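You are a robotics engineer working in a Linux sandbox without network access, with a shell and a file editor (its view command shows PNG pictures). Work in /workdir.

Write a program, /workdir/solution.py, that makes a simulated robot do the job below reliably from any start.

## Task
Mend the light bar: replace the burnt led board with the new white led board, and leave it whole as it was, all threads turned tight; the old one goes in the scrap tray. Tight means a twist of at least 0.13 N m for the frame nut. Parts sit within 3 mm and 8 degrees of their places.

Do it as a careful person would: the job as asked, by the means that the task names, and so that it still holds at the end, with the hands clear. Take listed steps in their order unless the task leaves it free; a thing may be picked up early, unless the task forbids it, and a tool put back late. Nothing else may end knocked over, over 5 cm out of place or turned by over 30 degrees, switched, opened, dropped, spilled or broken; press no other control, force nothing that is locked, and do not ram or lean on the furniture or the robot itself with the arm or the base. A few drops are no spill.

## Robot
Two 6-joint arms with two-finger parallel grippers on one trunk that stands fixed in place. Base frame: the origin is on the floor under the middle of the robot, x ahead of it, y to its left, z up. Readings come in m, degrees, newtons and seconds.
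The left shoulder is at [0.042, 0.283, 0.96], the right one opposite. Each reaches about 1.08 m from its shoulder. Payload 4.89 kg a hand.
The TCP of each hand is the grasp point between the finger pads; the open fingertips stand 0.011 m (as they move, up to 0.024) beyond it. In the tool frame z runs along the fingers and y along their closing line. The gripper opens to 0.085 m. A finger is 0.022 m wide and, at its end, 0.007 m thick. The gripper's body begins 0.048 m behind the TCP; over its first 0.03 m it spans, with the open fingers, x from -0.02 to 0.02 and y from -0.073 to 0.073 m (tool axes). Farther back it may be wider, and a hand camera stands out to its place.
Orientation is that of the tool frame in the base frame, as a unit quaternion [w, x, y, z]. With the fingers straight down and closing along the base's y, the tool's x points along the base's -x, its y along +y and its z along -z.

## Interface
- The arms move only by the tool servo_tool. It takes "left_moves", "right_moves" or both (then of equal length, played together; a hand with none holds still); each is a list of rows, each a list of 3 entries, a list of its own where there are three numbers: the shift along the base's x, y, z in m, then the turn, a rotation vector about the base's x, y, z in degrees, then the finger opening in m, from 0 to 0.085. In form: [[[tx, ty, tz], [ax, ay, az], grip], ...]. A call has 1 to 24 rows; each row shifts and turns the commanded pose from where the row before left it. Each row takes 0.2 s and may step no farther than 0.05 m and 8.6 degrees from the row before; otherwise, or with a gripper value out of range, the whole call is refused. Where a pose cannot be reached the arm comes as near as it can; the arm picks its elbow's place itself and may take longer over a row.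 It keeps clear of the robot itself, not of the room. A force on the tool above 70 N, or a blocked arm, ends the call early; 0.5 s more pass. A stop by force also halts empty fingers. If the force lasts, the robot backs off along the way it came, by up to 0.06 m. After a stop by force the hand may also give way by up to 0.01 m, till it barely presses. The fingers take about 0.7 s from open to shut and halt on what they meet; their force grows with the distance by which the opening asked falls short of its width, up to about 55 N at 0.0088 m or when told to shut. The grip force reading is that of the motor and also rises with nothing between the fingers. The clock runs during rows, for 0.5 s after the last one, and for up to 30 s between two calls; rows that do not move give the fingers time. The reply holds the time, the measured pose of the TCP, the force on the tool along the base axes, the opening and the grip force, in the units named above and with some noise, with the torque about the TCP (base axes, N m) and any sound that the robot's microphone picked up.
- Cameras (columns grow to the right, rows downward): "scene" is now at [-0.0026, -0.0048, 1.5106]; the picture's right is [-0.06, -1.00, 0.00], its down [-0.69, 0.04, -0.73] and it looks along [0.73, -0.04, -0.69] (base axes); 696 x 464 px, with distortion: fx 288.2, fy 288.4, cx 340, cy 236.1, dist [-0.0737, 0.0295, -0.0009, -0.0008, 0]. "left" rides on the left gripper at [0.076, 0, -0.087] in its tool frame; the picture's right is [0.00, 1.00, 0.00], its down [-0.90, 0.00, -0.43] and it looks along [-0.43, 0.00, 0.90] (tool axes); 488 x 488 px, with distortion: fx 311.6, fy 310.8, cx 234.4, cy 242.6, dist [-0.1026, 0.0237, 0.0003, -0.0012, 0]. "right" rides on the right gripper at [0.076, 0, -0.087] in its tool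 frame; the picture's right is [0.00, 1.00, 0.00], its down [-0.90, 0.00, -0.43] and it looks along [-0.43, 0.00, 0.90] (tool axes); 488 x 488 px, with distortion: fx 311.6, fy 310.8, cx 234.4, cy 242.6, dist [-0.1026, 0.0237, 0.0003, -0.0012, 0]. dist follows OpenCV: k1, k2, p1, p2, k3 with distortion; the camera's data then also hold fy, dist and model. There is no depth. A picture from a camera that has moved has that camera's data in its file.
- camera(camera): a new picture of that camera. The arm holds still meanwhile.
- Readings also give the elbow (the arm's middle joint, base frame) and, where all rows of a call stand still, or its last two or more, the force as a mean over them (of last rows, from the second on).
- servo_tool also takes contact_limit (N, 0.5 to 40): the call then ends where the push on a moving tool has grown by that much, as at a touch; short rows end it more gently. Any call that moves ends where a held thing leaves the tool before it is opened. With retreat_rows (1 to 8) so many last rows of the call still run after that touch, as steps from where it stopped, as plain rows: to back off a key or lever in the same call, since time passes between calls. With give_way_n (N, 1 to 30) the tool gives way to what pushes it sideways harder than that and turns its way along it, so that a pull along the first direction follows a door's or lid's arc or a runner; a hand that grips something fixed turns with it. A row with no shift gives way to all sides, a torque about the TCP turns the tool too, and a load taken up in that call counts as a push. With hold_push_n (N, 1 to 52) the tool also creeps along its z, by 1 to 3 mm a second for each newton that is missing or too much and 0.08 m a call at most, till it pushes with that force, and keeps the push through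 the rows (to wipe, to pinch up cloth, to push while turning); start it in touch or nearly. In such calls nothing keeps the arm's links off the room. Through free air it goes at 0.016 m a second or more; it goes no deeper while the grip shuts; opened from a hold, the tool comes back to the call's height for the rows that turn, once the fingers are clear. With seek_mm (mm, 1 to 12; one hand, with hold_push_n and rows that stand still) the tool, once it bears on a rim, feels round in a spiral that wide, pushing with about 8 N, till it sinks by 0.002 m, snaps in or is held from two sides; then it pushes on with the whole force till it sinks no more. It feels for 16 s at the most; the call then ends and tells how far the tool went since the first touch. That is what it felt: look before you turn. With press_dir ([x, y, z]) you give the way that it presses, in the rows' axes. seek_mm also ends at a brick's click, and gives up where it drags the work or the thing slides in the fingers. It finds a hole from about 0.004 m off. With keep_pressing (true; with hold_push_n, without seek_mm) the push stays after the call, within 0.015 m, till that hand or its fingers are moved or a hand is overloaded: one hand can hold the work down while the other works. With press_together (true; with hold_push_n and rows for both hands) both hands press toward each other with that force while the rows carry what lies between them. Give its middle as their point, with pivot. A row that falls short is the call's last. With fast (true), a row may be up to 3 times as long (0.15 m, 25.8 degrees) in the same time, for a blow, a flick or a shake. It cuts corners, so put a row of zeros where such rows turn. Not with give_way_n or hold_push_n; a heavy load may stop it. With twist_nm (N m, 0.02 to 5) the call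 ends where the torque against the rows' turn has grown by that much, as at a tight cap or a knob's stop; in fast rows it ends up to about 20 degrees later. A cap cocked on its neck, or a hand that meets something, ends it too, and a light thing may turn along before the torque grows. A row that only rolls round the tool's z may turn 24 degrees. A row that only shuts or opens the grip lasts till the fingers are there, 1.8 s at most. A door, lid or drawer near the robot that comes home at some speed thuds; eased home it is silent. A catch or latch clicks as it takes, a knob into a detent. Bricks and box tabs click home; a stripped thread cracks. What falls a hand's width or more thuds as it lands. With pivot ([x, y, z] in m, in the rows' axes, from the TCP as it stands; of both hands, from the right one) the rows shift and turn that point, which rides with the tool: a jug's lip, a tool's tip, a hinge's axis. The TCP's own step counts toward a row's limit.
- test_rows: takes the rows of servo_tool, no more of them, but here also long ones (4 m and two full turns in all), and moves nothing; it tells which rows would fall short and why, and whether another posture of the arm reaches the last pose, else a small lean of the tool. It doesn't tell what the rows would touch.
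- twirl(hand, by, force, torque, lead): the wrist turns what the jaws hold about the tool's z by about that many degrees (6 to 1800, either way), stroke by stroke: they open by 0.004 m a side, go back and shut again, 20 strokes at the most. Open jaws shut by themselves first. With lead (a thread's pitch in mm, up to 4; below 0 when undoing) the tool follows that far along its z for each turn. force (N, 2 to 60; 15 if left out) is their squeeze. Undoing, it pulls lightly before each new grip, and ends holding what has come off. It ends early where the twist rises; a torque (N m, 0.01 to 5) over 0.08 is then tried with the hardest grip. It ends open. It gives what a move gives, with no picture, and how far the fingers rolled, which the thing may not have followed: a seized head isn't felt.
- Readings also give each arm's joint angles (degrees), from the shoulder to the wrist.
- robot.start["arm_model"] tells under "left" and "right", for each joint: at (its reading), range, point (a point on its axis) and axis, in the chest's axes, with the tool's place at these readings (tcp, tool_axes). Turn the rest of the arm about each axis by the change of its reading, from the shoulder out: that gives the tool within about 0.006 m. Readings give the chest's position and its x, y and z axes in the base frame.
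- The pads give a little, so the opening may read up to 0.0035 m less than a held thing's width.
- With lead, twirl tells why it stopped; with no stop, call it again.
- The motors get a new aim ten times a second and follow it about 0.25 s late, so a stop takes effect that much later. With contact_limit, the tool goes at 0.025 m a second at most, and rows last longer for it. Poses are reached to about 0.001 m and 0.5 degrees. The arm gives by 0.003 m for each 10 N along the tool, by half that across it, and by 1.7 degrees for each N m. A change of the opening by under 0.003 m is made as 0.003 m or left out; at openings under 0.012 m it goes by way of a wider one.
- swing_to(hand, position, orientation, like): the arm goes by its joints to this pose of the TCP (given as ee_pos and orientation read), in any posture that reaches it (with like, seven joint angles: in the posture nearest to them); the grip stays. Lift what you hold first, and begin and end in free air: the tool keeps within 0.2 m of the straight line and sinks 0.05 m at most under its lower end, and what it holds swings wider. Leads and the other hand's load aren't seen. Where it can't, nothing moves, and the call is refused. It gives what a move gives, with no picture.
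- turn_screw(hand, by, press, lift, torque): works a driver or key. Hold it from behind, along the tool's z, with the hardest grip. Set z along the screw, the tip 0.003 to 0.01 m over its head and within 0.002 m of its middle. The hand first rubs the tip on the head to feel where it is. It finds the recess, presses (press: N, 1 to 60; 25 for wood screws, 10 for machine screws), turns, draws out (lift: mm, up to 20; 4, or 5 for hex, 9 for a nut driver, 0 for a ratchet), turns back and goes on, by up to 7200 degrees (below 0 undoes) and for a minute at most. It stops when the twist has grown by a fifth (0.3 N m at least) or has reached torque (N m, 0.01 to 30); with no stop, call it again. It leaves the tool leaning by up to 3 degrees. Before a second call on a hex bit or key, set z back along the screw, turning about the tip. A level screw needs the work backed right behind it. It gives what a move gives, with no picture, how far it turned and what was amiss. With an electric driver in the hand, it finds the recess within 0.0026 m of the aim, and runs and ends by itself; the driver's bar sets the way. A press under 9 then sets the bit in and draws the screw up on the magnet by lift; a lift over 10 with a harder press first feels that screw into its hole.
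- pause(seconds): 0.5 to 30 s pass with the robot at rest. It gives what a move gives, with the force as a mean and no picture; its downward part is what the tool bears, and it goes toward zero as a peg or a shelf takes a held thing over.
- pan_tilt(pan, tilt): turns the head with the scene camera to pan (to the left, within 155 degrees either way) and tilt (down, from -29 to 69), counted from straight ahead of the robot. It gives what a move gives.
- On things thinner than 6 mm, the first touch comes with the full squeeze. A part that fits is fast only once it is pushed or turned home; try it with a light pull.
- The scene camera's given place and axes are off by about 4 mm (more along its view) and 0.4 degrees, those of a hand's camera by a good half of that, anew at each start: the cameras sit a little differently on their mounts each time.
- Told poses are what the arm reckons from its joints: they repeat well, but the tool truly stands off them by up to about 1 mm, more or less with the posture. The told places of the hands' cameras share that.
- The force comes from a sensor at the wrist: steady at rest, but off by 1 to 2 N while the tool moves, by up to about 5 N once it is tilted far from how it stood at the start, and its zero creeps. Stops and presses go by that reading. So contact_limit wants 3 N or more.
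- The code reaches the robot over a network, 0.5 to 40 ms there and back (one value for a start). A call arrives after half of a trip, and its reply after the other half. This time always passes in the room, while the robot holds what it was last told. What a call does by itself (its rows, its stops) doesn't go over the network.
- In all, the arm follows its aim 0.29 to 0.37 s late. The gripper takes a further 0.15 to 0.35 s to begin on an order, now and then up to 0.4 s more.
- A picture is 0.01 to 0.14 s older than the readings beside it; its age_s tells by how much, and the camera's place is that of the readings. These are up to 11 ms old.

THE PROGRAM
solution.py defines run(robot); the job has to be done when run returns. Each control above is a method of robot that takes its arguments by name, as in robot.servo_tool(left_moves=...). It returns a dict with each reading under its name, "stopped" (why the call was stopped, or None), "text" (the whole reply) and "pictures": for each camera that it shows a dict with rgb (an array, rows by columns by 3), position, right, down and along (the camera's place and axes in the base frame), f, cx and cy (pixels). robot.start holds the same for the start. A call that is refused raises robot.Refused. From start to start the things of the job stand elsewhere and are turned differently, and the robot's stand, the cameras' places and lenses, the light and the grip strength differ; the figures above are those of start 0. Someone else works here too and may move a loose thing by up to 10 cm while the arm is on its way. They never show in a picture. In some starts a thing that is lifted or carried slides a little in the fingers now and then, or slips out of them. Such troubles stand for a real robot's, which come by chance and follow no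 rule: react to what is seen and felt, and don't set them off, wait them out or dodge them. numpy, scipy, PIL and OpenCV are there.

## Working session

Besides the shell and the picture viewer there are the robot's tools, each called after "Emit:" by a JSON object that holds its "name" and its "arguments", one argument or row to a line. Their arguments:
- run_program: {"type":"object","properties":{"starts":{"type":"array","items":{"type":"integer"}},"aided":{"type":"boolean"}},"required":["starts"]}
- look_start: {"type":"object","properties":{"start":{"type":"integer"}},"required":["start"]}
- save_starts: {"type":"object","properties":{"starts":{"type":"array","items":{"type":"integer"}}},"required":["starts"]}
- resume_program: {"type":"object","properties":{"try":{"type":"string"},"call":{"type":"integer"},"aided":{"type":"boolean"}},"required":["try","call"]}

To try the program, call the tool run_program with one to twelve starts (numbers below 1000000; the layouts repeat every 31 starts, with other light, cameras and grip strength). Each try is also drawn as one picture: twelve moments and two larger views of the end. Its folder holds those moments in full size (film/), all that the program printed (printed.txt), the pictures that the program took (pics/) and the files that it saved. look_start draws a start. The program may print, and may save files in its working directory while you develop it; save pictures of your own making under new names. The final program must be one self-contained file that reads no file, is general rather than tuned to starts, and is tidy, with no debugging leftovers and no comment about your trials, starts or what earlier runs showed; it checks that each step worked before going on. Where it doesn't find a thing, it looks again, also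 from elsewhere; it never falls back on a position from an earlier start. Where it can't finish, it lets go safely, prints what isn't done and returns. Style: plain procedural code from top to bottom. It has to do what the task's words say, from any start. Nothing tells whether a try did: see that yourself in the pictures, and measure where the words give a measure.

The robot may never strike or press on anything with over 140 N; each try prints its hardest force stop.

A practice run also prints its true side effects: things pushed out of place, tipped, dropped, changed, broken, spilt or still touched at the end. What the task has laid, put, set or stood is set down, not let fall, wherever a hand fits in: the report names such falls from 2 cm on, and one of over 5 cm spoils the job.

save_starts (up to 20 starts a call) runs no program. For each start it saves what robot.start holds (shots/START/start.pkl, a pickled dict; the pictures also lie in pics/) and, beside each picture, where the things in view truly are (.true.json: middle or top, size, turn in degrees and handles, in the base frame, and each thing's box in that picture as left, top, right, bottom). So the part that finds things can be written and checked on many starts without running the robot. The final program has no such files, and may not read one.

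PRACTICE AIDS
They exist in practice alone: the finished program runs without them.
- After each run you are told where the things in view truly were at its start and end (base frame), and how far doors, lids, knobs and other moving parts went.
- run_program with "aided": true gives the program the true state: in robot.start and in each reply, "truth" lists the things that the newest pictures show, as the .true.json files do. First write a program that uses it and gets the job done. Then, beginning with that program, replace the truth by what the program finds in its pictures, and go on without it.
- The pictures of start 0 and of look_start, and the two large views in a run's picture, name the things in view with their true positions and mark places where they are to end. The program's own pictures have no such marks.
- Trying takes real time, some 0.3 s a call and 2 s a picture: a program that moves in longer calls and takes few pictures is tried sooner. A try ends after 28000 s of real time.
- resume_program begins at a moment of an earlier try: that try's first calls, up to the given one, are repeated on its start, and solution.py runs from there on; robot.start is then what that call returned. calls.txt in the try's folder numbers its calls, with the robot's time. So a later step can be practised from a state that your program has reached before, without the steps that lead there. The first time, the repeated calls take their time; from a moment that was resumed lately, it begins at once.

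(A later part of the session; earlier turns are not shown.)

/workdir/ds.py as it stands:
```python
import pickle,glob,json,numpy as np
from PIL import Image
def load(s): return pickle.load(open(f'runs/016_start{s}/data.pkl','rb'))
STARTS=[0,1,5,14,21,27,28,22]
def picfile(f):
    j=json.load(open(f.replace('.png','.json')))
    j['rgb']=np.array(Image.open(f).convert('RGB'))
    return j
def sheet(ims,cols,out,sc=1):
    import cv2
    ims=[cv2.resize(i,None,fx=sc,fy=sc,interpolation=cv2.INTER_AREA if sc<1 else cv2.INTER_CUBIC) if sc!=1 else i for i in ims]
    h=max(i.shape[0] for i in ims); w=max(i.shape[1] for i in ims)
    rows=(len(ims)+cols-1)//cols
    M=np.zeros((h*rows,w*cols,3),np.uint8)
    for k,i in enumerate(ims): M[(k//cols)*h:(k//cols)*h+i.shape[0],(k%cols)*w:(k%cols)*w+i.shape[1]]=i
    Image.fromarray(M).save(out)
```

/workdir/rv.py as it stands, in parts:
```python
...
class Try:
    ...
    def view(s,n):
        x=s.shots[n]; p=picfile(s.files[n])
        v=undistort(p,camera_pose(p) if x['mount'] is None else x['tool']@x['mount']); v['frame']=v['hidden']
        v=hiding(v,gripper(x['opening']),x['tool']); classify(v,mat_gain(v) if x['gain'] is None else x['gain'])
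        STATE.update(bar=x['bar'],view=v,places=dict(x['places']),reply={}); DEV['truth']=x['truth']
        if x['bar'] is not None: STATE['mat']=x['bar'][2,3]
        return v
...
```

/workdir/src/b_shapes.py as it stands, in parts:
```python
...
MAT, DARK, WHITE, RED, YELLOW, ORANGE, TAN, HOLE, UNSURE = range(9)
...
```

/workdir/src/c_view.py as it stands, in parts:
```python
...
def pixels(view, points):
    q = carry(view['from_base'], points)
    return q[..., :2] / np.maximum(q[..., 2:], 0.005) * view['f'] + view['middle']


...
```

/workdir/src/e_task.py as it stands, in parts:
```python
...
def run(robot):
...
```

```bash
cd /workdir && cat src/a_geom.py src/b_shapes.py src/c_view.py
```

```text
"""Mends the light bar.

The frame nuts, frame and diffuser come off, the burnt board goes into the scrap tray, the white board takes its
place, and the bar is put together again. Each part is found by laying its shape on a hand camera's picture.
Lengths are in m and angles in degrees, except that the shapes are written in mm.
"""
from itertools import permutations, product

import cv2
import numpy as np
from scipy import ndimage
from scipy.spatial import KDTree
from scipy.spatial.transform import Rotation

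# ---------------------------------------------------------------- poses (4 x 4 matrices)

def shift(x=0.0, y=0.0, z=0.0):
    pose = np.eye(4)
    pose[:3, 3] = x, y, z
    return pose


def turn(x=0.0, y=0.0, z=0.0):
    """The pose that turns by a rotation vector given in degrees."""
    pose = np.eye(4)
    pose[:3, :3] = Rotation.from_rotvec([x, y, z], degrees=True).as_matrix()
    return pose


def inverse(pose):
    return np.linalg.inv(pose)


def carry(pose, points):
    return np.asarray(points) @ pose[:3, :3].T + pose[:3, 3]


def turn_between(a, b):
    """The rotation vector in degrees, in base axes, that turns pose a into pose b."""
    return Rotation.from_matrix(b[:3, :3] @ a[:3, :3].T).as_rotvec(degrees=True)


def heading(pose):
    return np.degrees(np.arctan2(pose[1, 0], pose[0, 0]))


def tilt(pose):
    return np.degrees(np.arccos(np.clip(pose[2, 2], -1, 1)))


def gap(a, b):
    return np.linalg.norm(a[:3, 3] - b[:3, 3])


def tip_length(opening):
    """How far the fingertips stand beyond the TCP."""
    return np.interp(opening, [0.02, 0.03, 0.04, 0.056, 0.07, 0.085],
                     [0.0244, 0.0239, 0.0228, 0.0200, 0.0165, 0.011])


# ---------------------------------------------------------------- shapes of the parts
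# A shape is a list of convex pieces (material, corner points), in the order in which they cover
# each other. Its origin is the middle of its underside and its x runs along its length.

MAT, DARK, WHITE, RED, YELLOW, ORANGE, TAN, HOLE, UNSURE = range(9)


def box(x, y, z):
    return np.array([(a, b, c) for a in x for b in y for c in z]) / 1000


def disc(x, y, z, radius):
    angles = np.linspace(0, 2 * np.pi, 24, endpoint=False)
    return np.array([(x + radius * np.cos(a), y + radius * np.sin(a), c) for a in angles for c in z]) / 1000


def rounded(length, width, z, radius):
    return np.vstack([disc(a * (length / 2 - radius), b * (width / 2 - radius), z, radius)
                      for a in (-1, 1) for b in (-1, 1)])


def ring(material, outer, inner, z):
    """A rectangular ring, given by the half sizes of its outside and of its opening."""
    (ox, oy), (ix, iy) = outer, inner
    return ([(material, box((-ox, ox), (s * iy, s * oy), z)) for s in (-1, 1)]
            + [(material, box((s * ix, s * ox), (-oy, oy), z)) for s in (-1, 1)])


def dome(foot):
    layers = [rounded(126 + 10 * np.cos(a), 28.3 + 10 * np.cos(a), [18.4 + 5 * np.sin(a)], 4.5 * np.cos(a))
              for a in np.radians([0, 22, 45, 68, 90])]
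    return [(WHITE, np.vstack(layers + [rounded(136, 38.3, [foot], 4.5)]))]


def placed(shape, pose):
    return [(material, carry(pose, points)) for material, points in shape]


def studs(foot):
    return [(UNSURE, disc(x, 0, (foot, 38), 3)) for x in (-86, 86)]


LEDS = [box((s * x - 2.5, s * x + 2.5), (y - 2.5, y + 2.5), (2, 2.6))
        for s in (-1, 1) for x in (18, 28, 38, 48) for y in (-12, 0, 12)]
PLATE = box((-67, 67), (-20, 20), (0, 2))
BLOCK = [(DARK, box((-9, 9), (-11, 11), (2, 13)))]
PIN_HOLES = [(UNSURE, disc(x, 0, [2], 3.3)) for x in (-58, 58)]
NEW_BOARD = [(WHITE, PLATE)] + [(YELLOW, led) for led in LEDS] + PIN_HOLES + BLOCK
OLD_BOARD = ([(TAN, PLATE)] + [(UNSURE, box((s * 12, s * 53), (-17, 17), [2])) for s in (-1, 1)]
             + PIN_HOLES + BLOCK)
FLANGE = [(WHITE, box((-96, 96), (-25, 25), (0, 3)))]
DIFFUSER = FLANGE + [(HOLE, disc(x, 0, [3], 3.2)) for x in (-86, 86)] + dome(3)
FRAME_RING = ring(DARK, (100, 28), (69, 20), (0, 10))
FRAME = [(DARK, box((-100, 100), (-28, 28), (0, 10))), (UNSURE, box((-70, 70), (-21, 21), [10]))]
NUT = [(RED, disc(0, 0, (0, 12), 5.9)), (RED, disc(0, 0, (12, 21), 10.2))]
TRAY = [(YELLOW, np.vstack([rounded(176, 81, [0], 6), rounded(180, 85, (3, 26), 8)]))]
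BODY = [(DARK, np.vstack([box((-100, 100), (-27.4, 27.4), [0]), box((-100, 100), (-28, 28), [20])]))]
RIM = ring(DARK, (100, 28), (71, 23.5), [20])
JIG = [(ORANGE, box((a * x0, a * 107), (b * y0, b * 35), (0, 8)))
       for a in (-1, 1) for b in (-1, 1) for x0, y0 in ((84, 29), (101, 10))]

BOARD_SEAT = shift(z=0.006)
DIFFUSER_SEAT = shift(z=0.020)
FRAME_SEAT = shift(z=0.023)
NUT_SEATS = [shift(x, 0, 0.033) for x in (0.086, -0.086)]

EMPTY_BAR = JIG + BODY + studs(20)
BAR_WITH_NEW = JIG + BODY + placed(NEW_BOARD, BOARD_SEAT) + RIM + studs(20)
BAR_WITH_DIFFUSER = JIG + BODY + placed(FLANGE + dome(3), DIFFUSER_SEAT) + studs(23)
BAR_WITH_FRAME = JIG + BODY + placed(FRAME_RING, FRAME_SEAT) + placed(dome(13), DIFFUSER_SEAT) + studs(33)
WHOLE_BAR = BAR_WITH_FRAME + placed(NUT, NUT_SEATS[0]) + placed(NUT, NUT_SEATS[1])


def pads(opening):
    """The rubber pads on their metal plates, in the tool frame."""
    y, tip = 500 * opening, 1000 * tip_length(opening)
    face = [(s * (6 + 5 * np.cos(a)), tip - 5 + 5 * np.sin(a)) for s in (-1, 1) for a in np.radians([0, 30, 60, 90])]
    face += [(-11, tip - 37.5), (11, tip - 37.5)]
    return [piece for s in (-1, 1) for piece in (
        (UNSURE, box((-8, 8), (s * (y + 6), s * (y + 17)), (tip - 60, tip - 7))),
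        (UNSURE, box((-11, 11), (s * (y + 3), s * (y + 8)), (tip - 37.5, tip))),
        (DARK, np.array([(x, s * (y + t), z) for x, z in face for t in (0, 1.3)]) / 1000))]


def gripper(opening):
    """Pieces that cover the gripper with a small margin, in the tool frame."""
    y, tip = 500 * opening, 1000 * tip_length(opening)
    pieces = [box((-30, 11), (-45, 45), (-80, -48))]
    for s in (-1, 1):
        knuckle = box((-13, 13), (s * (y + 3), s * (y + 19)), (tip - 52, tip - 39))
        lever = box((-8, 8), (s * (y + 20), s * (y + 38)), (tip - 52, tip - 40))
        pieces += [box((-11.5, 11.5), (s * (y - 0.5), s * (y + 8.5)), (tip - 39, tip)),
                   box((-8, 8), (s * y, s * (y + 15)), (tip - 45, tip - 8)),
                   np.vstack([knuckle, box((-18, 18), (s * 10, s * 40), (-70, -58))]),
                   np.vstack([lever, box((-12, 12), (s * 30, s * 90), (-80, -62))])]
    return [(UNSURE, piece) for piece in pieces]


# ---------------------------------------------------------------- pictures

def pixels(view, points):
    q = carry(view['from_base'], points)
    return q[..., :2] / np.maximum(q[..., 2:], 0.005) * view['f'] + view['middle']


def outline(view, points):
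    """The pixels of the points, and which of them lie on their hull, in turn."""
    uv = pixels(view, points)
    return uv, cv2.convexHull(uv.astype(np.float32), returnPoints=False)[:, 0]


def paint(view, shape, pose):
    """A picture that holds, for each pixel, the number of the piece seen there, or -1."""
    pieces = np.full(view['rgb'].shape[:2], -1, np.int16)
    for number, (_, points) in enumerate(shape):
        uv, hull = outline(view, carry(pose, points))
        cv2.fillConvexPoly(pieces, np.round(uv[hull] * 16).astype(np.int32), number, shift=4)
    return pieces


def materials(shape, pieces):
    return np.array([material for material, _ in shape] + [-1])[pieces]


def hiding(view, shape, pose):
    """A copy of the view in which what lies behind the shape counts as hidden."""
    return dict(view, hidden=view['hidden'] | (paint(view, shape, pose) >= 0))


def shown_share(view, shape, pose):
    """How much of the shape lies in the clear part of the view."""
    points = carry(pose, np.vstack([points for _, points in shape]))
    low, high = points.min(axis=0), points.max(axis=0)
    lattice = np.random.default_rng(0).uniform(low, high, (200, 3))
    return 1 - ndimage.map_coordinates(view['hidden'], pixels(view, lattice).T[::-1], order=0, cval=1).mean()


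def undistort(picture, pose):
    """A view: the picture without its distortion, with the camera's pose."""
    rows, columns = picture['rgb'].shape[:2]
    size = (columns + 60, rows + 60)
    f, middle = picture['f'], np.array([picture['cx'] + 30, picture['cy'] + 30])
    lens = np.array([[f, 0, picture['cx']], [0, picture.get('fy', f), picture['cy']], [0, 0, 1]])
    plain = np.array([[f, 0, middle[0]], [0, f, middle[1]], [0, 0, 1]])
    u, v = cv2.initUndistortRectifyMap(lens, np.array(picture.get('dist', [0] * 5), float), None, plain,
                                       size, cv2.CV_32FC1)
    rgb = cv2.remap(np.float32(picture['rgb']), u, v, cv2.INTER_CUBIC, borderMode=cv2.BORDER_REPLICATE)
    hidden = (u < 2) | (v < 2) | (u > columns - 3) | (v > rows - 3)
    return dict(rgb=cv2.GaussianBlur(rgb, (0, 0), 0.7).clip(1, 255), hidden=hidden, f=f, middle=middle,
                pose=pose, from_base=inverse(pose))


# Mean and spread of each material's log brightness, log red over green and log blue over green.
COLOURS = {MAT: ((5.0, -0.21, 0.22), (0.40, 0.065, 0.075)),
           DARK: ((3.75, -0.01, 0.07), (0.42, 0.11, 0.17)),
           WHITE: ((5.35, 0.0, 0.03), (0.36, 0.05, 0.06)),
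           RED: ((4.2, 1.35, 0.12), (0.60, 0.42, 0.20)),
           YELLOW: ((5.0, 0.14, -0.95), (0.45, 0.10, 0.33)),
           ORANGE: ((4.7, 0.55, -0.65), (0.45, 0.12, 0.30)),
           TAN: ((4.8, 0.15, -0.27), (0.42, 0.07, 0.11))}
MAT_COLOUR = np.array([130.0, 160.0, 200.0])


def mat_gain(view):
    """The gains that give the mat, the bluest large thing in the view, its own colour."""
    bright = view['rgb'][(view['rgb'][..., 1] > 80) & ~view['hidden']]
    if len(bright) < 500:
        return np.ones(3)
    blueness = bright[:, 2] / bright[:, 0]
    top = np.percentile(blueness, 88)
    gain = MAT_COLOUR / np.median(bright[np.abs(blueness / top - 1) < 0.12], axis=0)
    return gain if 0.7 < gain[2] / gain[0] < 1.4 else np.ones(3)


def classify(view, gain):
    """Adds to the view how likely each pixel is to show each material."""
    rgb = view['rgb'] * np.float32(gain)
    logs = np.log(rgb + 8)
    features = np.dstack([np.log(rgb.mean(axis=2) + 8), logs[..., 0] - logs[..., 1], logs[..., 2] - logs[..., 1]])
    likely = np.array([np.exp(-0.5 * (((features - np.float32(mean)) / np.float32(spread)) ** 2).sum(axis=2))
                       for mean, spread in COLOURS.values()])
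    likely /= likely.sum(axis=0) + 0.002
    view['likely'] = np.concatenate([likely, 1 - likely[[WHITE]]])
    return view


def edge_points(view, shape, pose):
    """Points of the shape on its visible edges, their outward normals in the picture and their materials."""
    pieces = paint(view, shape, pose)
    labels = materials(shape, pieces)
    labels[view['hidden']] = UNSURE
    found = [np.zeros((0, 7))]
    for number, (material, points) in enumerate(shape):
        if material in (UNSURE, ORANGE):
            continue
        uv, hull = outline(view, carry(pose, points))
        loop = np.append(hull, hull[0])
        sides = np.diff(uv[loop], axis=0)
        lengths = np.linalg.norm(sides, axis=1) + 1e-9
        ends = np.cumsum(lengths)
        along = np.arange(1.5, min(ends[-1], 4000), 3.0)
        side = np.searchsorted(ends, along)
        back = ((ends[side] - along) / lengths[side])[:, None]
        on_edge = points[loop[side]] * back + points[loop[side + 1]] * (1 - back)
        normals = sides[side, ::-1] * [1, -1] / lengths[side, None]
        found.append(np.column_stack([on_edge, normals, np.full((len(side), 2), (material, number))]))
    found = np.vstack(found)
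    uv = pixels(view, carry(pose, found[:, :3]))
    inside, outside = ((uv + step * found[:, 3:5]).T[::-1] for step in (-1.2, 1.5))
    own = ndimage.map_coordinates(np.where(view['hidden'], -1, pieces), inside, order=0, cval=-1) == found[:, 6]
    beyond = ndimage.map_coordinates(labels, outside, order=0, cval=UNSURE)
    found = found[own & (beyond != found[:, 5]) & (beyond != UNSURE)]
    return found[:, :3], found[:, 3:5], found[:, 5].astype(int)


def find_edges(view, uv, normals, material, reach):
    """How far along each normal its material ends in the picture, and how clearly (0 to 1)."""
    steps = np.arange(-reach - 2.5, reach + 2.6, 0.5)
    probes = np.float32(uv[:, None] + normals[:, None] * steps[:, None])
    rgb = cv2.remap(view['rgb'], probes, None, cv2.INTER_LINEAR, borderMode=cv2.BORDER_REPLICATE)
    layer = np.broadcast_to(material[:, None], probes.shape[:2])
    likely = ndimage.map_coordinates(view['likely'], [layer, probes[..., 1], probes[..., 0]], order=1, mode='nearest')
    slope = np.linalg.norm(rgb[:, 6:-2] - rgb[:, 2:-6], axis=2)
    before, here, after = slope[:, :-2], slope[:, 1:-1], slope[:, 2:]
    clear = (likely[:, :-10] - likely[:, 10:]).clip(0, 1) * (here >= before) * (here > after) * (here > 10)
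    best = np.argmax(clear * np.sqrt(here) * np.exp(-0.7 * (steps[5:-5] / reach) ** 2), axis=1)
    before, here, after, clear = (a[np.arange(len(uv)), best] for a in (before, here, after, clear))
    return steps[5:-5][best] + 0.25 * (after - before) / np.maximum(2 * here - before - after, 1e-3), clear


def nudged(pose, change):
    """The pose moved along its own axes (mm) and turned about them (degrees)."""
    return pose @ shift(*change[:3] / 1000) @ turn(*change[3:6])


def fit(view, shape, guess, spread, reaches=(12, 8, 5, 3, 2)):
    """Lays the shape's edges on those in the picture.

    spread says how far the guess may be off (mm and degrees, in its own axes). Returns the pose and
    the share of the shape's visible edges that lie on an edge of the right material.
    """
    change, share = np.zeros(7), 0.0
    stiffness = np.diag(1 / np.append(spread, 0.3) ** 2)
    for reach in reaches:
        points, normals, material = edge_points(view, shape, nudged(guess, change))
        if len(points) < 12:
            return guess, 0.0

        def across(c):
            return (pixels(view, carry(nudged(guess, c), points)) * normals).sum(axis=1) + c[6]

        uv = pixels(view, carry(nudged(guess, change), points))
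        offsets, clear = find_edges(view, uv, normals, material, reach)
        wanted = (uv * normals).sum(axis=1) + offsets
        slopes = np.column_stack([(across(change + step) - across(change)) / 0.01 for step in 0.01 * np.eye(7)])
        for scale in np.array([0.6, 0.4, 0.3, 0.25]) * reach:
            miss = wanted - across(change)
            weights = 0.25 * clear / (1 + (miss / scale) ** 2) ** 2 / max(scale, 0.6) ** 2
            change = change + np.linalg.solve(slopes.T @ (slopes * weights[:, None]) + stiffness,
                                              slopes.T @ (weights * miss) - stiffness @ change)
        share = np.mean((clear > 0.3) & (np.abs(wanted - across(change)) < 1.3))
    return nudged(guess, change), share


def agreement(view, shape, pose):
    """How well the inside of the shape shows its materials: the mean over them, from 0 to 1."""
    labels = materials(shape, paint(view, shape, pose))
    shares = []
    for material in set(material for material, _ in shape) - {UNSURE, HOLE, ORANGE}:
        area = cv2.erode(np.uint8((labels == material) & ~view['hidden']), np.ones((3, 3))) > 0
        if area.sum() > 8:
            shares.append(view['likely'][material][area].mean())
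    return np.mean(shares) if shares else 0.0


def candidates(view, shape, height, region, headings, count=5):
    """The level poses in the region (x0, x1, y0, y1) at which the view looks most like the shape."""
    cell, half = 0.002, 75
    x, y = np.meshgrid(np.arange(*region[:2], cell), np.arange(region[3], region[2], -cell))
    plane = height + np.mean(np.vstack([points for _, points in shape])[:, 2])
    uv = np.float32(pixels(view, np.dstack([x, y, np.full_like(x, plane)])))
    shown = cv2.remap(np.float32(~view['hidden']), uv, None, cv2.INTER_NEAREST)
    if not shown.any():
        return []
    likely = [cv2.remap(layer, uv, None, cv2.INTER_LINEAR) * shown for layer in view['likely']]

    # The templates are painted by a camera in the same place that looks straight down.
    eye, middle = view['pose'][:3, 3], np.array([x[shown > 0].mean(), y[shown > 0].mean()])
    plan = dict(rgb=np.zeros((2 * half + 1,) * 2), from_base=inverse(shift(*eye) @ turn(180)),
                f=(eye[2] - plane) / cell, middle=half + (eye[:2] - middle) * [1, -1] / cell)

    def mean_under(layer, area):
        kernel = np.float32(area) / area.sum()
        return (cv2.filter2D(likely[layer], -1, kernel, borderType=cv2.BORDER_CONSTANT)
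                / np.maximum(cv2.filter2D(shown, -1, kernel, borderType=cv2.BORDER_CONSTANT), 0.7))

    scores = []
    for angle in headings:
        labels = materials(shape, paint(plan, shape, shift(*middle, height) @ turn(z=angle)))
        seen = [m for m in range(HOLE) if (labels == m).any()]
        around = ndimage.binary_dilation(labels >= 0, iterations=5) & ~ndimage.binary_dilation(labels >= 0)
        scores.append(np.mean([mean_under(m, labels == m) for m in seen], axis=0)
                      - 0.5 * mean_under(shape[0][0], around))
    best, angles = np.max(scores, axis=0), np.array(headings)[np.argmax(scores, axis=0)]
    found = []
    while len(found) < count and best.max() > 0.15:
        at = np.unravel_index(np.argmax(best), best.shape)
        found.append(shift(x[at], y[at], height) @ turn(z=angles[at]))
        best[np.hypot(x - x[at], y - y[at]) < 0.02] = 0
    return found
```

```bash
cd /workdir && cat src/d_arm.py src/z_dev.py rv.py t27.py build.sh; ls runs
```

```text
# ---------------------------------------------------------------- arms

HANDS = ('left', 'right')
DOWN = turn(y=180)
STATE = {}
ARMS = {}


def reading(hand, name):
    return np.array(STATE['reply'][f'{hand}_{name}'])


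def tool(hand):
    pose = shift(*reading(hand, 'ee_pos'))
    pose[:3, :3] = Rotation.from_quat(np.roll(reading(hand, 'orientation'), -1)).as_matrix()
    return pose


def camera_pose(picture):
    pose = shift(*picture['position'])
    pose[:3, :3] = Rotation.from_matrix(np.column_stack([picture[a] for a in ('right', 'down', 'along')])).as_matrix()
    return pose


def begin(robot):
    STATE.update(robot=robot, reply=robot.start, places={}, blocked=[], view=None)
    for hand, side in zip(HANDS, (1, -1)):
        base = np.add(robot.start['chest position'], robot.start['arm_model'][hand]['point'][0])
        ARMS[hand] = dict(aim=tool(hand), opening=0.085, side=side, base=base, gain=None, mount=None,
                          held=None, parked=False, rest=shift(0.5, 0.45 * side, 1.05) @ DOWN)


def posture(hand, pose):
    """How far the elbow is bent (below 0: out of reach) and the wrist rolled with the tool at this pose, in degrees."""
    wrist = pose[:3, 3] - 0.242 * pose[:3, 2] - ARMS[hand]['base']
    pan = np.arctan2(wrist[1], wrist[0]) + ARMS[hand]['side'] * np.arcsin(0.1336 / np.hypot(*wrist[:2]))
    outward, across = np.array([np.cos(pan), np.sin(pan), 0]), np.array([-np.sin(pan), np.cos(pan), 0])
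    link = np.cross(across, pose[:3, 2])
    joint = wrist + 0.1 * link / np.linalg.norm(link)
    bend = ((joint @ outward) ** 2 + joint[2] ** 2 - 0.425 ** 2 - 0.392 ** 2) / (2 * 0.425 * 0.392)
    return (np.degrees(np.arccos(bend)) if bend < 1 else 100 * (1 - bend),
            np.degrees(np.arctan2(link @ pose[:3, 1], link @ pose[:3, 0])))


def elbow(hand, pose):
    """The elbow's bend at this pose; below 0 if the pose is out of reach or too near the wrist's stop."""
    bend, roll = posture(hand, pose)
    return bend if abs(roll) < 158 else -90.0


def easiest(options):
    """Of the options (hand, tool poses, result), best first, the first that its hand reaches with ease."""
    bends = [min(elbow(hand, pose) for pose in poses) for hand, poses, _ in options]
    hand, _, result = options[np.argmax(np.minimum(bends, 24))]
    if max(bends) < 4:
        raise RuntimeError('it is out of reach')
    return hand, result


def servo(hand, poses, openings=None, **options):
    """Takes the hand through the poses, a row each. Returns why it was stopped, or None."""
    arm = ARMS[hand]
    openings = openings or [arm['opening']] * len(poses)
    for first in range(0, len(poses), 24):
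        rows = []
        for pose, opening in zip(poses[first:first + 24], openings[first:first + 24]):
            step = np.round(pose[:3, 3] - arm['aim'][:3, 3], 4)
            spin = np.round(turn_between(arm['aim'], pose), 1)
            arm['aim'][:3] = np.column_stack([turn(*spin)[:3, :3] @ arm['aim'][:3, :3], arm['aim'][:3, 3] + step])
            arm['opening'] = float(opening)
            rows.append([step.tolist(), spin.tolist(), arm['opening']])
        STATE['reply'] = STATE['robot'].servo_tool(**{f'{hand}_moves': rows}, **options)
        stopped = STATE['reply']['stopped']
        dev_servo(hand, rows, options)  #D
        free, off = np.linalg.norm(reading(hand, 'wrist_force')) < 2.5, gap(tool(hand), arm['aim'])
        if free and (off > 0.005 or np.linalg.norm(turn_between(tool(hand), arm['aim'])) > 4):
            stopped = stopped or 'it fell short'
        if stopped:
            arm['aim'] = tool(hand)
            return stopped
        if free and off > 0.002:
            dev('NOTE rebased', off * 1000)  #D
            arm['aim'][:3, 3] = tool(hand)[:3, 3]
    return None


def line(start, end, step=0.04):
    """Poses from start to end, the last step short so that the arm arrives exactly."""
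    spin, length = turn_between(start, end), gap(start, end)
    count = int(max(1, np.ceil(length / step), np.ceil(np.linalg.norm(spin) / 8)))
    parts = np.arange(1, count + 1) / count
    if length / count > 0.005:
        parts = np.append(parts * (1 - 0.003 / length), 1)
    poses = [turn(*spin * part) @ start for part in parts]
    for pose, part in zip(poses, parts):
        pose[:3, 3] = start[:3, 3] + (end[:3, 3] - start[:3, 3]) * part
    return poses


def move(hand, *stations, step=0.04, **options):
    """Takes the hand from station to station. The wrist unwinds first where the short turn would pass its stop."""
    poses = [ARMS[hand]['aim']]
    for station in stations:
        roll = posture(hand, poses[-1])[1]
        if abs(posture(hand, station)[1] - roll) > 170:
            poses += line(poses[-1], poses[-1] @ turn(z=roll))
        poses += line(poses[-1], station, step)
    return servo(hand, poses[1:], **options)


def set_opening(hand, opening):
    servo(hand, [ARMS[hand]['aim'].copy()], [opening])
    return reading(hand, 'opening')


def raised(pose, height):
    return shift(z=height) @ pose


def at_least(pose, z):
    return raised(pose, max(z - pose[2, 3], 0))


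def rise(hand, height):
    return move(hand, raised(ARMS[hand]['aim'], height), step=0.01)


def travel(hand, target, opening=None):
    """Takes the hand up, over and down to the target, with the other hand out of the way."""
    arm = ARMS[hand]
    for other in HANDS:
        if other != hand and target is not arm['rest']:
            park(other)
    arm['parked'] = False
    arm['opening'] = opening or arm['opening']
    clear = STATE.get('mat', WORK_HEIGHT) + 0.085
    stations = [at_least(arm['aim'], clear), at_least(target, clear), target]
    for _ in range(3):
        stopped = move(hand, *stations)
        if not stopped:
            return
        stations[0] = raised(arm['aim'], 0.02)
    raise RuntimeError(f'the {hand} arm was stopped: {stopped}')


def park(hand):
    if not ARMS[hand]['parked']:
        travel(hand, ARMS[hand]['rest'])
        ARMS[hand]['parked'] = True


def look(hand):
    """A view from the hand's camera."""
    arm = ARMS[hand]
    STATE['reply'] = STATE['robot'].pause(seconds=0.5)
    shot = STATE['robot'].camera(camera=hand)
    dev_shot(hand, shot)  #D
    picture = shot['pictures'][hand]
    view = undistort(picture, camera_pose(picture) if arm['mount'] is None else tool(hand) @ arm['mount'])
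    view['frame'] = view['hidden']
    view = hiding(view, gripper(reading(hand, 'opening')), tool(hand))
    STATE['view'] = classify(view, mat_gain(view) if arm['gain'] is None else arm['gain'])
    return view


def look_over(x, y, height=0.22, spin=0):
    """A view down on this place from the hand that gets there most easily, turned inward by spin.

    A hand that holds a part takes the view itself and stays low.
    """
    for hand, arm in ARMS.items():
        if arm['held']:
            pose = shift(x - arm['aim'][0, 3], y - arm['aim'][1, 3]) @ arm['aim']
            if elbow(hand, pose) > 4:
                move(hand, pose, step=0.02)
            return hiding(look(hand), PARTS[arm['held']]['shape'], tool(hand) @ inverse(arm['grip']))
    hands = sorted(HANDS, key=lambda hand: -y * ARMS[hand]['side'])
    poses = [(hand, shift(x - 0.04, y, STATE.get('mat', WORK_HEIGHT)) @ turn(y=-lean) @ shift(z=height)
              @ turn(z=-spin * ARMS[hand]['side']) @ DOWN) for lean in (0, 8, 16, 24, 32) for hand in hands]
    hand, pose = easiest([(hand, [pose], pose) for hand, pose in poses])
    travel(hand, pose, 0.085)
    return look(hand)


def calibrate(hand):
    """Finds where the camera truly sits on the hand, from the open fingers seen against the mat."""
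    arm, results = ARMS[hand], []
    for along, out in ((0.24, 0.115), (0.17, 0.14), (0.3, 0.14), (0.0, 0.16)):
        place = carry(STATE['bar'], [along * arm['side'], out, 0.11])
        travel(hand, shift(*place) @ turn(y=8) @ DOWN, 0.085)
        view = look(hand)
        seen, share = fit(dict(view, hidden=view['frame']), pads(reading(hand, 'opening')), tool(hand),
                          (4, 4, 4, 0.01, 0.01, 0.01), (20, 14, 8, 5, 3, 2))
        dev('calibrate', hand, share, dev_diff(seen, tool(hand)), mat_gain(view))  #D
        results.append((share, inverse(seen) @ view['pose'], mat_gain(view)))
        if share > 0.75:
            break
    share, arm['mount'], arm['gain'] = max(results, key=lambda result: result[0])
    if share < 0.5:
        raise RuntimeError(f'the {hand} camera does not show its fingers clearly')



import pickle
DEV = dict(log=[], truth={}, n=0)
def _f(a):
    if isinstance(a, np.ndarray) and a.shape == (4, 4): return f"[{a[0,3]:.4f} {a[1,3]:.4f} {a[2,3]:.4f} h{heading(a):.1f} t{tilt(a):.1f}]"
    if isinstance(a, np.ndarray): return '[' + ' '.join(f'{x:.2f}' for x in a.ravel()) + ']'
    if isinstance(a, (float, np.floating)): return f'{a:.2f}'
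    return str(a)
def dev(*a):
    DEV['log'].append(f"#{DEV['n']} {STATE['reply'].get('time_s')} " + ' '.join(_f(x) for x in a))
def dev_diff(T, T0):
    D = inverse(T0) @ T
    return np.r_[D[:3, 3] * 1000, Rotation.from_matrix(D[:3, :3]).as_rotvec(degrees=True)]
def dev_servo(hand, rows, options):
    r = STATE['reply']; e = (tool(hand)[:3, 3] - ARMS[hand]['aim'][:3, 3]) * 1000
    snd = [l for l in r['text'].split('\n') if 'sound' in l.lower() or 'heard' in l.lower() or 'microph' in l.lower()]
    dev('      .', hand[0], len(rows), options or '', tool(hand)[:3, 3] * 1000, 'e', e if not r['stopped'] else '', 'op', r[hand + '_opening'] * 1000, 'F', reading(hand, 'wrist_force'), 'Tz', r[hand + '_wrist_torque'][2], 'el', r[hand + '_joint angles'][3], ('STOP ' + r['stopped'][:110]) if r['stopped'] else '', snd or '')
def dev_shot(hand, shot):
    DEV['truth'] = shot.get('truth') or []
    DEV.setdefault('shots', {})[DEV['n']] = dict(hand=hand, tool=tool(hand), opening=float(reading(hand, 'opening')), mount=ARMS[hand]['mount'], gain=ARMS[hand]['gain'], truth=DEV['truth'], bar=STATE.get('bar'), held=ARMS[hand]['held'], grip=ARMS[hand].get('grip'), places=dict(STATE['places']))
def dev_truth(name, pose):
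    key = {'bar': 'housing', 'left nut': 'nut', 'right nut': 'nut', 'tray': 'scrap tray', 'burnt board': 'burnt', 'white board': 'white led', 'frame': 'clamp frame'}.get(name, name)
    best = None
    for t in DEV['truth'] or []:
        if key in t['name'] and 'centre' in t:
            h = {'nut': .021, 'housing': .038, 'scrap tray': .026, 'clamp frame': .01, 'diffuser': .022}.get(key, .013)
            e = (carry(pose, [0, 0, h / 2]) - t['centre']) * 1000
            if best is None or np.linalg.norm(e) < best[0]: best = (np.linalg.norm(e), f"err {_f(e)} dyaw {(heading(pose)-t['yaw']+90)%180-90:.1f} tilt {t['tilt']}")
    return _f(pose) + ' ' + (best[1] if best else '')
class Counter:
    def __init__(s, r): s.r = r; s.start = r.start; s.Refused = r.Refused
    def __getattr__(s, k):
        f = getattr(s.r, k)
        def g(**kw):
            DEV['n'] += 1
            return f(**kw)
        return g
_run = run
def run(robot):
    import traceback
    try: _run(Counter(robot))
    except Exception: print(traceback.format_exc()[-600:])
    open('log.txt', 'w').write('\n'.join(DEV['log']) + '\n')
    pickle.dump(DEV.get('shots'), open('shots.pkl', 'wb'))
"""Replays views of a try offline: from rv import *; S=Try('runs/017_start1'); v=S.view(n)"""
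import glob,os,re,pickle,json
from ds import sheet,picfile
for f in sorted(glob.glob('/workdir/src/[a-y]_*.py')): exec(open(f).read())
_src=open('/workdir/src/z_dev.py').read(); exec(_src[:_src.index('class Counter')])
np.set_printoptions(precision=2,suppress=True,linewidth=170)
def dev(*a): print(' '.join(_f(x) for x in a))
class Try:
    def __init__(s,d):
        s.d=d; s.shots=pickle.load(open(d+'/shots.pkl','rb'))
        fs=[f for f in sorted(glob.glob(d+'/pics/*.png'),key=lambda f:int(os.path.basename(f).split('_')[0])) if not os.path.basename(f).startswith('000') and 'scene' not in f]
        s.files=dict(zip(sorted(s.shots),fs))
    def view(s,n):
        x=s.shots[n]; p=picfile(s.files[n])
        v=undistort(p,camera_pose(p) if x['mount'] is None else x['tool']@x['mount']); v['frame']=v['hidden']
        v=hiding(v,gripper(x['opening']),x['tool']); classify(v,mat_gain(v) if x['gain'] is None else x['gain'])
        STATE.update(bar=x['bar'],view=v,places=dict(x['places']),reply={}); DEV['truth']=x['truth']
        if x['bar'] is not None: STATE['mat']=x['bar'][2,3]
        return v
def overlay(v,shape,T,reach=3,sc=2,crop=True):
    im=(255*(v['rgb']/255)**.7).astype(np.uint8); im=cv2.resize(im,None,fx=sc,fy=sc,interpolation=cv2.INTER_CUBIC)
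    P,n,m=edge_points(v,shape,T); uv=pixels(v,carry(T,P))
    if len(P)==0: return im
    o,c=find_edges(v,uv,n,m,reach)
    for p,nn,oo,cc in zip(uv,n,o,c):
        q=tuple(np.round((p+.5)*sc-.5).astype(int)); col=(0,255,0) if cc>.3 and abs(oo)<1.3 else (255,0,255) if cc>.3 else (0,0,255)
        cv2.circle(im,q,1,col,-1)
    if crop:
        a=np.maximum((uv.min(0)-15)*sc,0).astype(int); b=((uv.max(0)+15)*sc).astype(int); im=im[a[1]:b[1],a[0]:b[0]]
    return im
PAL=np.array([(90,140,255),(0,0,0),(255,255,255),(255,0,0),(255,255,0),(255,128,0),(170,140,90)],np.float32)
def classes(v):
    L=v['likely'][:7]; return (np.einsum('kij,kc->ijc',L,PAL)+(1-L.sum(0))[...,None]*[0,200,0]).clip(0,255).astype(np.uint8)
fmt=_f
from rv import *
S=Try('runs/033_start229'); ims=[]
for n in (46,50,53):
    v=S.view(n); im=(255*(v['rgb']/255)**.8).astype(np.uint8).copy()
    u=pixels(v,np.array([.904,-.064,.803])).astype(int).clip(110,437); im=cv2.resize(im[u[1]-110:u[1]+110,u[0]-110:u[0]+110],None,fx=2,fy=2,interpolation=cv2.INTER_CUBIC); ims.append(im)
cv2.imwrite('o.png',np.hstack(ims)[...,::-1])
#!/bin/bash
# build.sh [final]: concatenates src/ into solution.py
cd /workdir
if [ "$1" = final ]; then cat src/[a-y]_*.py | grep -v '#D$' > solution.py; else cat src/[a-z]_*.py > solution.py; fi
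python3 -m py_compile solution.py && wc -l solution.py
002_start1
004_start0
005_start0
006_start0
007_start0
008_start0
009_start0
010_start0
011_start0
012_start12
012_start13
012_start43
013_start13
014_start13
015_start13
016_start0
016_start1
016_start14
016_start21
016_start22
016_start27
016_start28
016_start5
017_start1
018_start0
018_start13
018_start14
018_start2
018_start20
018_start21
018_start24
018_start27
018_start28
018_start3
018_start6
018_start8
019_start24
020_start1
020_start13
020_start24
020_start3
020_start5
020_start8
021_start1
021_start13
021_start24
021_start3
021_start5
021_start8
022_start1
022_start13
022_start3
022_start8
023_start66
023_start69
023_start71
023_start72
023_start73
023_start77
023_start78
023_start79
023_start81
023_start83
023_start87
023_start88
024_start12
025_start12
026_start12
026_start13
026_start18
026_start20
026_start22
026_start23
026_start24
026_start27
026_start29
026_start30
026_start5
026_start6
027_start104
027_start108
027_start31
027_start32
027_start33
027_start34
027_start39
027_start44
027_start45
027_start56
027_start59
027_start74
028_start0
028_start13
028_start21
028_start22
028_start24
028_start27
028_start29
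028_start3
028_start45
028_start6
028_start74
028_start8
029_start0
029_start13
029_start21
029_start22
029_start24
029_start27
029_start29
029_start3
029_start45
029_start6
029_start74
029_start8
030_start1
030_start11
030_start13
030_start14
030_start20
030_start25
030_start26
030_start3
030_start30
030_start43
030_start5
030_start7
031_start200
031_start201
031_start202
031_start203
031_start204
031_start205
031_start206
031_start207
031_start208
031_start209
031_start210
031_start211
032_start0
032_start12
032_start13
032_start20
033_start212
033_start213
033_start214
033_start215
033_start216
033_start217
033_start218
033_start219
033_start220
033_start221
033_start229
033_start230
```

```bash
cd /workdir && cat > t28.py <<'EOF'
from rv import *
import rv; rv.dev=lambda *a:None
for d in ['024_start12','025_start12','026_start12','027_start74','028_start74','029_start74','030_start43','032_start12','033_start229']:
    try: S=Try('runs/'+d)
    except Exception as e: print(d,e); continue
    print(d,[(n,S.shots[n]['hand'][0]) for n in sorted(S.shots) if n<75])
    import subprocess
    print(subprocess.run(f"grep -n -m6 -E 'leds|lay flat' runs/{d}/log.txt | cut -c1-170",shell=True,capture_output=True,text=True).stdout)
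EOF
python3 t28.py; grep -E "leds|search|sight white" runs/033_start229/log.txt | cut -c1-150 | awk '{print}' | grep -E "leds|search"
```

```text
024_start12 [(6, 'l'), (10, 'r'), (14, 'l'), (17, 'l'), (21, 'r'), (25, 'l'), (28, 'l'), (32, 'r'), (35, 'r'), (39, 'l'), (42, 'l'), (46, 'r')]
103:#46 109.1 NOTE lay flat right [0.8973 -0.0621 0.7976 h-111.6 t55.8] (np.float64(33.871943454106365), np.float64(-141.11640091867665)) (np.float64(84.7853987575514), n

025_start12 [(6, 'l'), (10, 'r'), (14, 'l'), (17, 'l'), (21, 'r'), (25, 'l'), (28, 'l'), (32, 'r'), (35, 'r'), (39, 'l'), (42, 'l'), (46, 'r'), (51, 'r'), (57, 'r'), (60, 'r'), (67, 'r'), (70, 'r')]
103:#46 112.6 NOTE lay flat right [0.8971 -0.0619 0.7972 h-111.6 t55.9] (np.float64(44.248407044235705), np.float64(-144.144543407069)) (np.float64(84.55810254091068), np

026_start12 [(6, 'l'), (10, 'r'), (14, 'l'), (17, 'l'), (21, 'r'), (25, 'l'), (28, 'l'), (32, 'r'), (35, 'r'), (39, 'l'), (42, 'l'), (46, 'r'), (51, 'r'), (57, 'r'), (60, 'r'), (63, 'r'), (70, 'r'), (74, 'l')]
103:#46 112.8 NOTE lay flat right [0.8968 -0.0620 0.7971 h-111.4 t56.0] (np.float64(41.96838853834219), np.float64(-144.0090020590518)) (np.float64(84.58176381684527), np

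027_start74 [(6, 'l'), (10, 'r'), (14, 'l'), (17, 'l'), (21, 'r'), (25, 'l'), (28, 'l'), (32, 'r'), (35, 'r'), (39, 'l'), (42, 'l'), (46, 'r'), (50, 'l'), (53, 'l')]

028_start74 [(6, 'l'), (10, 'r'), (14, 'l'), (17, 'l'), (21, 'r'), (25, 'l'), (28, 'l'), (32, 'r'), (35, 'r'), (39, 'l'), (42, 'l'), (46, 'r'), (51, 'r'), (57, 'r'), (60, 'r'), (67, 'r'), (71, 'l')]
59:#21 45.9 leds 0 0 19
147:#28 67.9 leds 9 3 28
192:#32 82.2 leds 9 1 27
236:#35 90.5 leds 0 0 28
281:#39 102.9 leds 12 50 35
325:#42 113.4 leds 10 22 34

029_start74 [(6, 'l'), (10, 'r'), (14, 'l'), (17, 'l'), (21, 'r'), (25, 'l'), (28, 'l'), (32, 'r'), (35, 'r'), (39, 'l'), (42, 'l'), (46, 'r'), (51, 'r'), (57, 'r'), (60, 'r'), (67, 'r'), (71, 'l')]
59:#21 43.5 leds 0 0 19
147:#28 64.4 leds 10 6 27
192:#32 76.1 leds 9 3 27
236:#35 84.0 leds 0 0 23
281:#39 95.9 leds 11 51 22
325:#42 103.6 leds 9 5 29

030_start43 [(6, 'l'), (10, 'r'), (14, 'l'), (17, 'l'), (21, 'r'), (25, 'l'), (28, 'l'), (32, 'r'), (35, 'r'), (39, 'l'), (42, 'l'), (46, 'r'), (51, 'r'), (57, 'r'), (60, 'r'), (63, 'r'), (71, 'r')]
59:#21 46.2 leds 0 0 22
147:#28 70.8 leds 0 0 17
192:#32 84.5 leds 0 0 33
236:#35 92.8 leds 0 0 19
281:#39 108.6 leds 13 36 17
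325:#42 119.4 leds 0 0 30

032_start12 [(6, 'l'), (10, 'r'), (14, 'l'), (17, 'l'), (21, 'r'), (25, 'l'), (28, 'l'), (32, 'r'), (35, 'r'), (39, 'l'), (42, 'l'), (46, 'r'), (51, 'r'), (57, 'r'), (60, 'r'), (67, 'r'), (71, 'l')]
59:#21 45.3 leds 0 0 20
104:#25 60.0 leds 11 11 19
148:#28 70.5 leds 0 0 21
193:#32 85.0 leds 0 0 21
237:#35 95.6 leds 0 0 31
325:#42 119.0 leds 0 0 30

033_start229 [(6, 'l'), (10, 'r'), (14, 'l'), (17, 'l'), (21, 'r'), (25, 'l'), (28, 'l'), (32, 'r'), (35, 'r'), (39, 'l'), (42, 'l'), (46, 'r'), (50, 'l'), (53, 'l')]
59:#21 45.4 leds 9 1 21
147:#28 68.5 leds 0 0 16
192:#32 80.9 leds 0 0 27
236:#35 90.8 leds 0 0 18
324:#42 115.0 leds 0 0 32
348:#46 128.0 leds 18 95 64

#17 30.9 search white board
#21 45.4 leds 9 1 21
#28 68.5 leds 0 0 16
#32 80.9 leds 0 0 27
#35 90.8 leds 0 0 18
#42 115.0 leds 0 0 32
#46 128.0 leds 18 95 64
#50 144.4 leds 11 34 47
#53 154.3 leds 22 567 87
    places[wedged] = search(name)
  File "solution.py", line 805, in search
```

```bash
cd /workdir && cat > t29.py <<'EOF'
from rv import *
import rv; rv.dev=lambda *a:None
ims=[]
def dots_of(view):
    yellowness = np.log((view['rgb'][..., 1] + 20) / (view['rgb'][..., 2] + 20))
    peaks = ndimage.gaussian_filter(yellowness, 0.5) - ndimage.gaussian_filter(yellowness, 2.5) > 0.08
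    patches, count = ndimage.label(peaks & ~view['hidden'] & (ndimage.uniform_filter(view['likely'][WHITE], 19) > 0.1))
    return np.array(ndimage.center_of_mass(peaks, patches, range(1, count + 1)))[:, ::-1]
for d,n in [('025_start12',46),('027_start74',46),('030_start43',46),('033_start229',46),('027_start74',53),('033_start229',53)]:
    S=Try('runs/'+d)
    v=S.view(n); im=(255*(v['rgb']/255)**.8).astype(np.uint8).copy()
    u=pixels(v,np.array([.904,-.064,.803])).astype(int).clip(80,467)
    im=cv2.resize(im[u[1]-80:u[1]+80,u[0]-80:u[0]+80],None,fx=3,fy=3,interpolation=cv2.INTER_CUBIC)
    for p in dots_of(v): cv2.circle(im,tuple(np.round((p-u+80+.5)*3).astype(int)),2,(255,0,0),-1)
    ims.append(im)
cv2.imwrite('o.png',np.vstack([np.hstack(ims[:3]),np.hstack(ims[3:])])[...,::-1])
EOF
python3 t29.py
```

```text
(no output)
```

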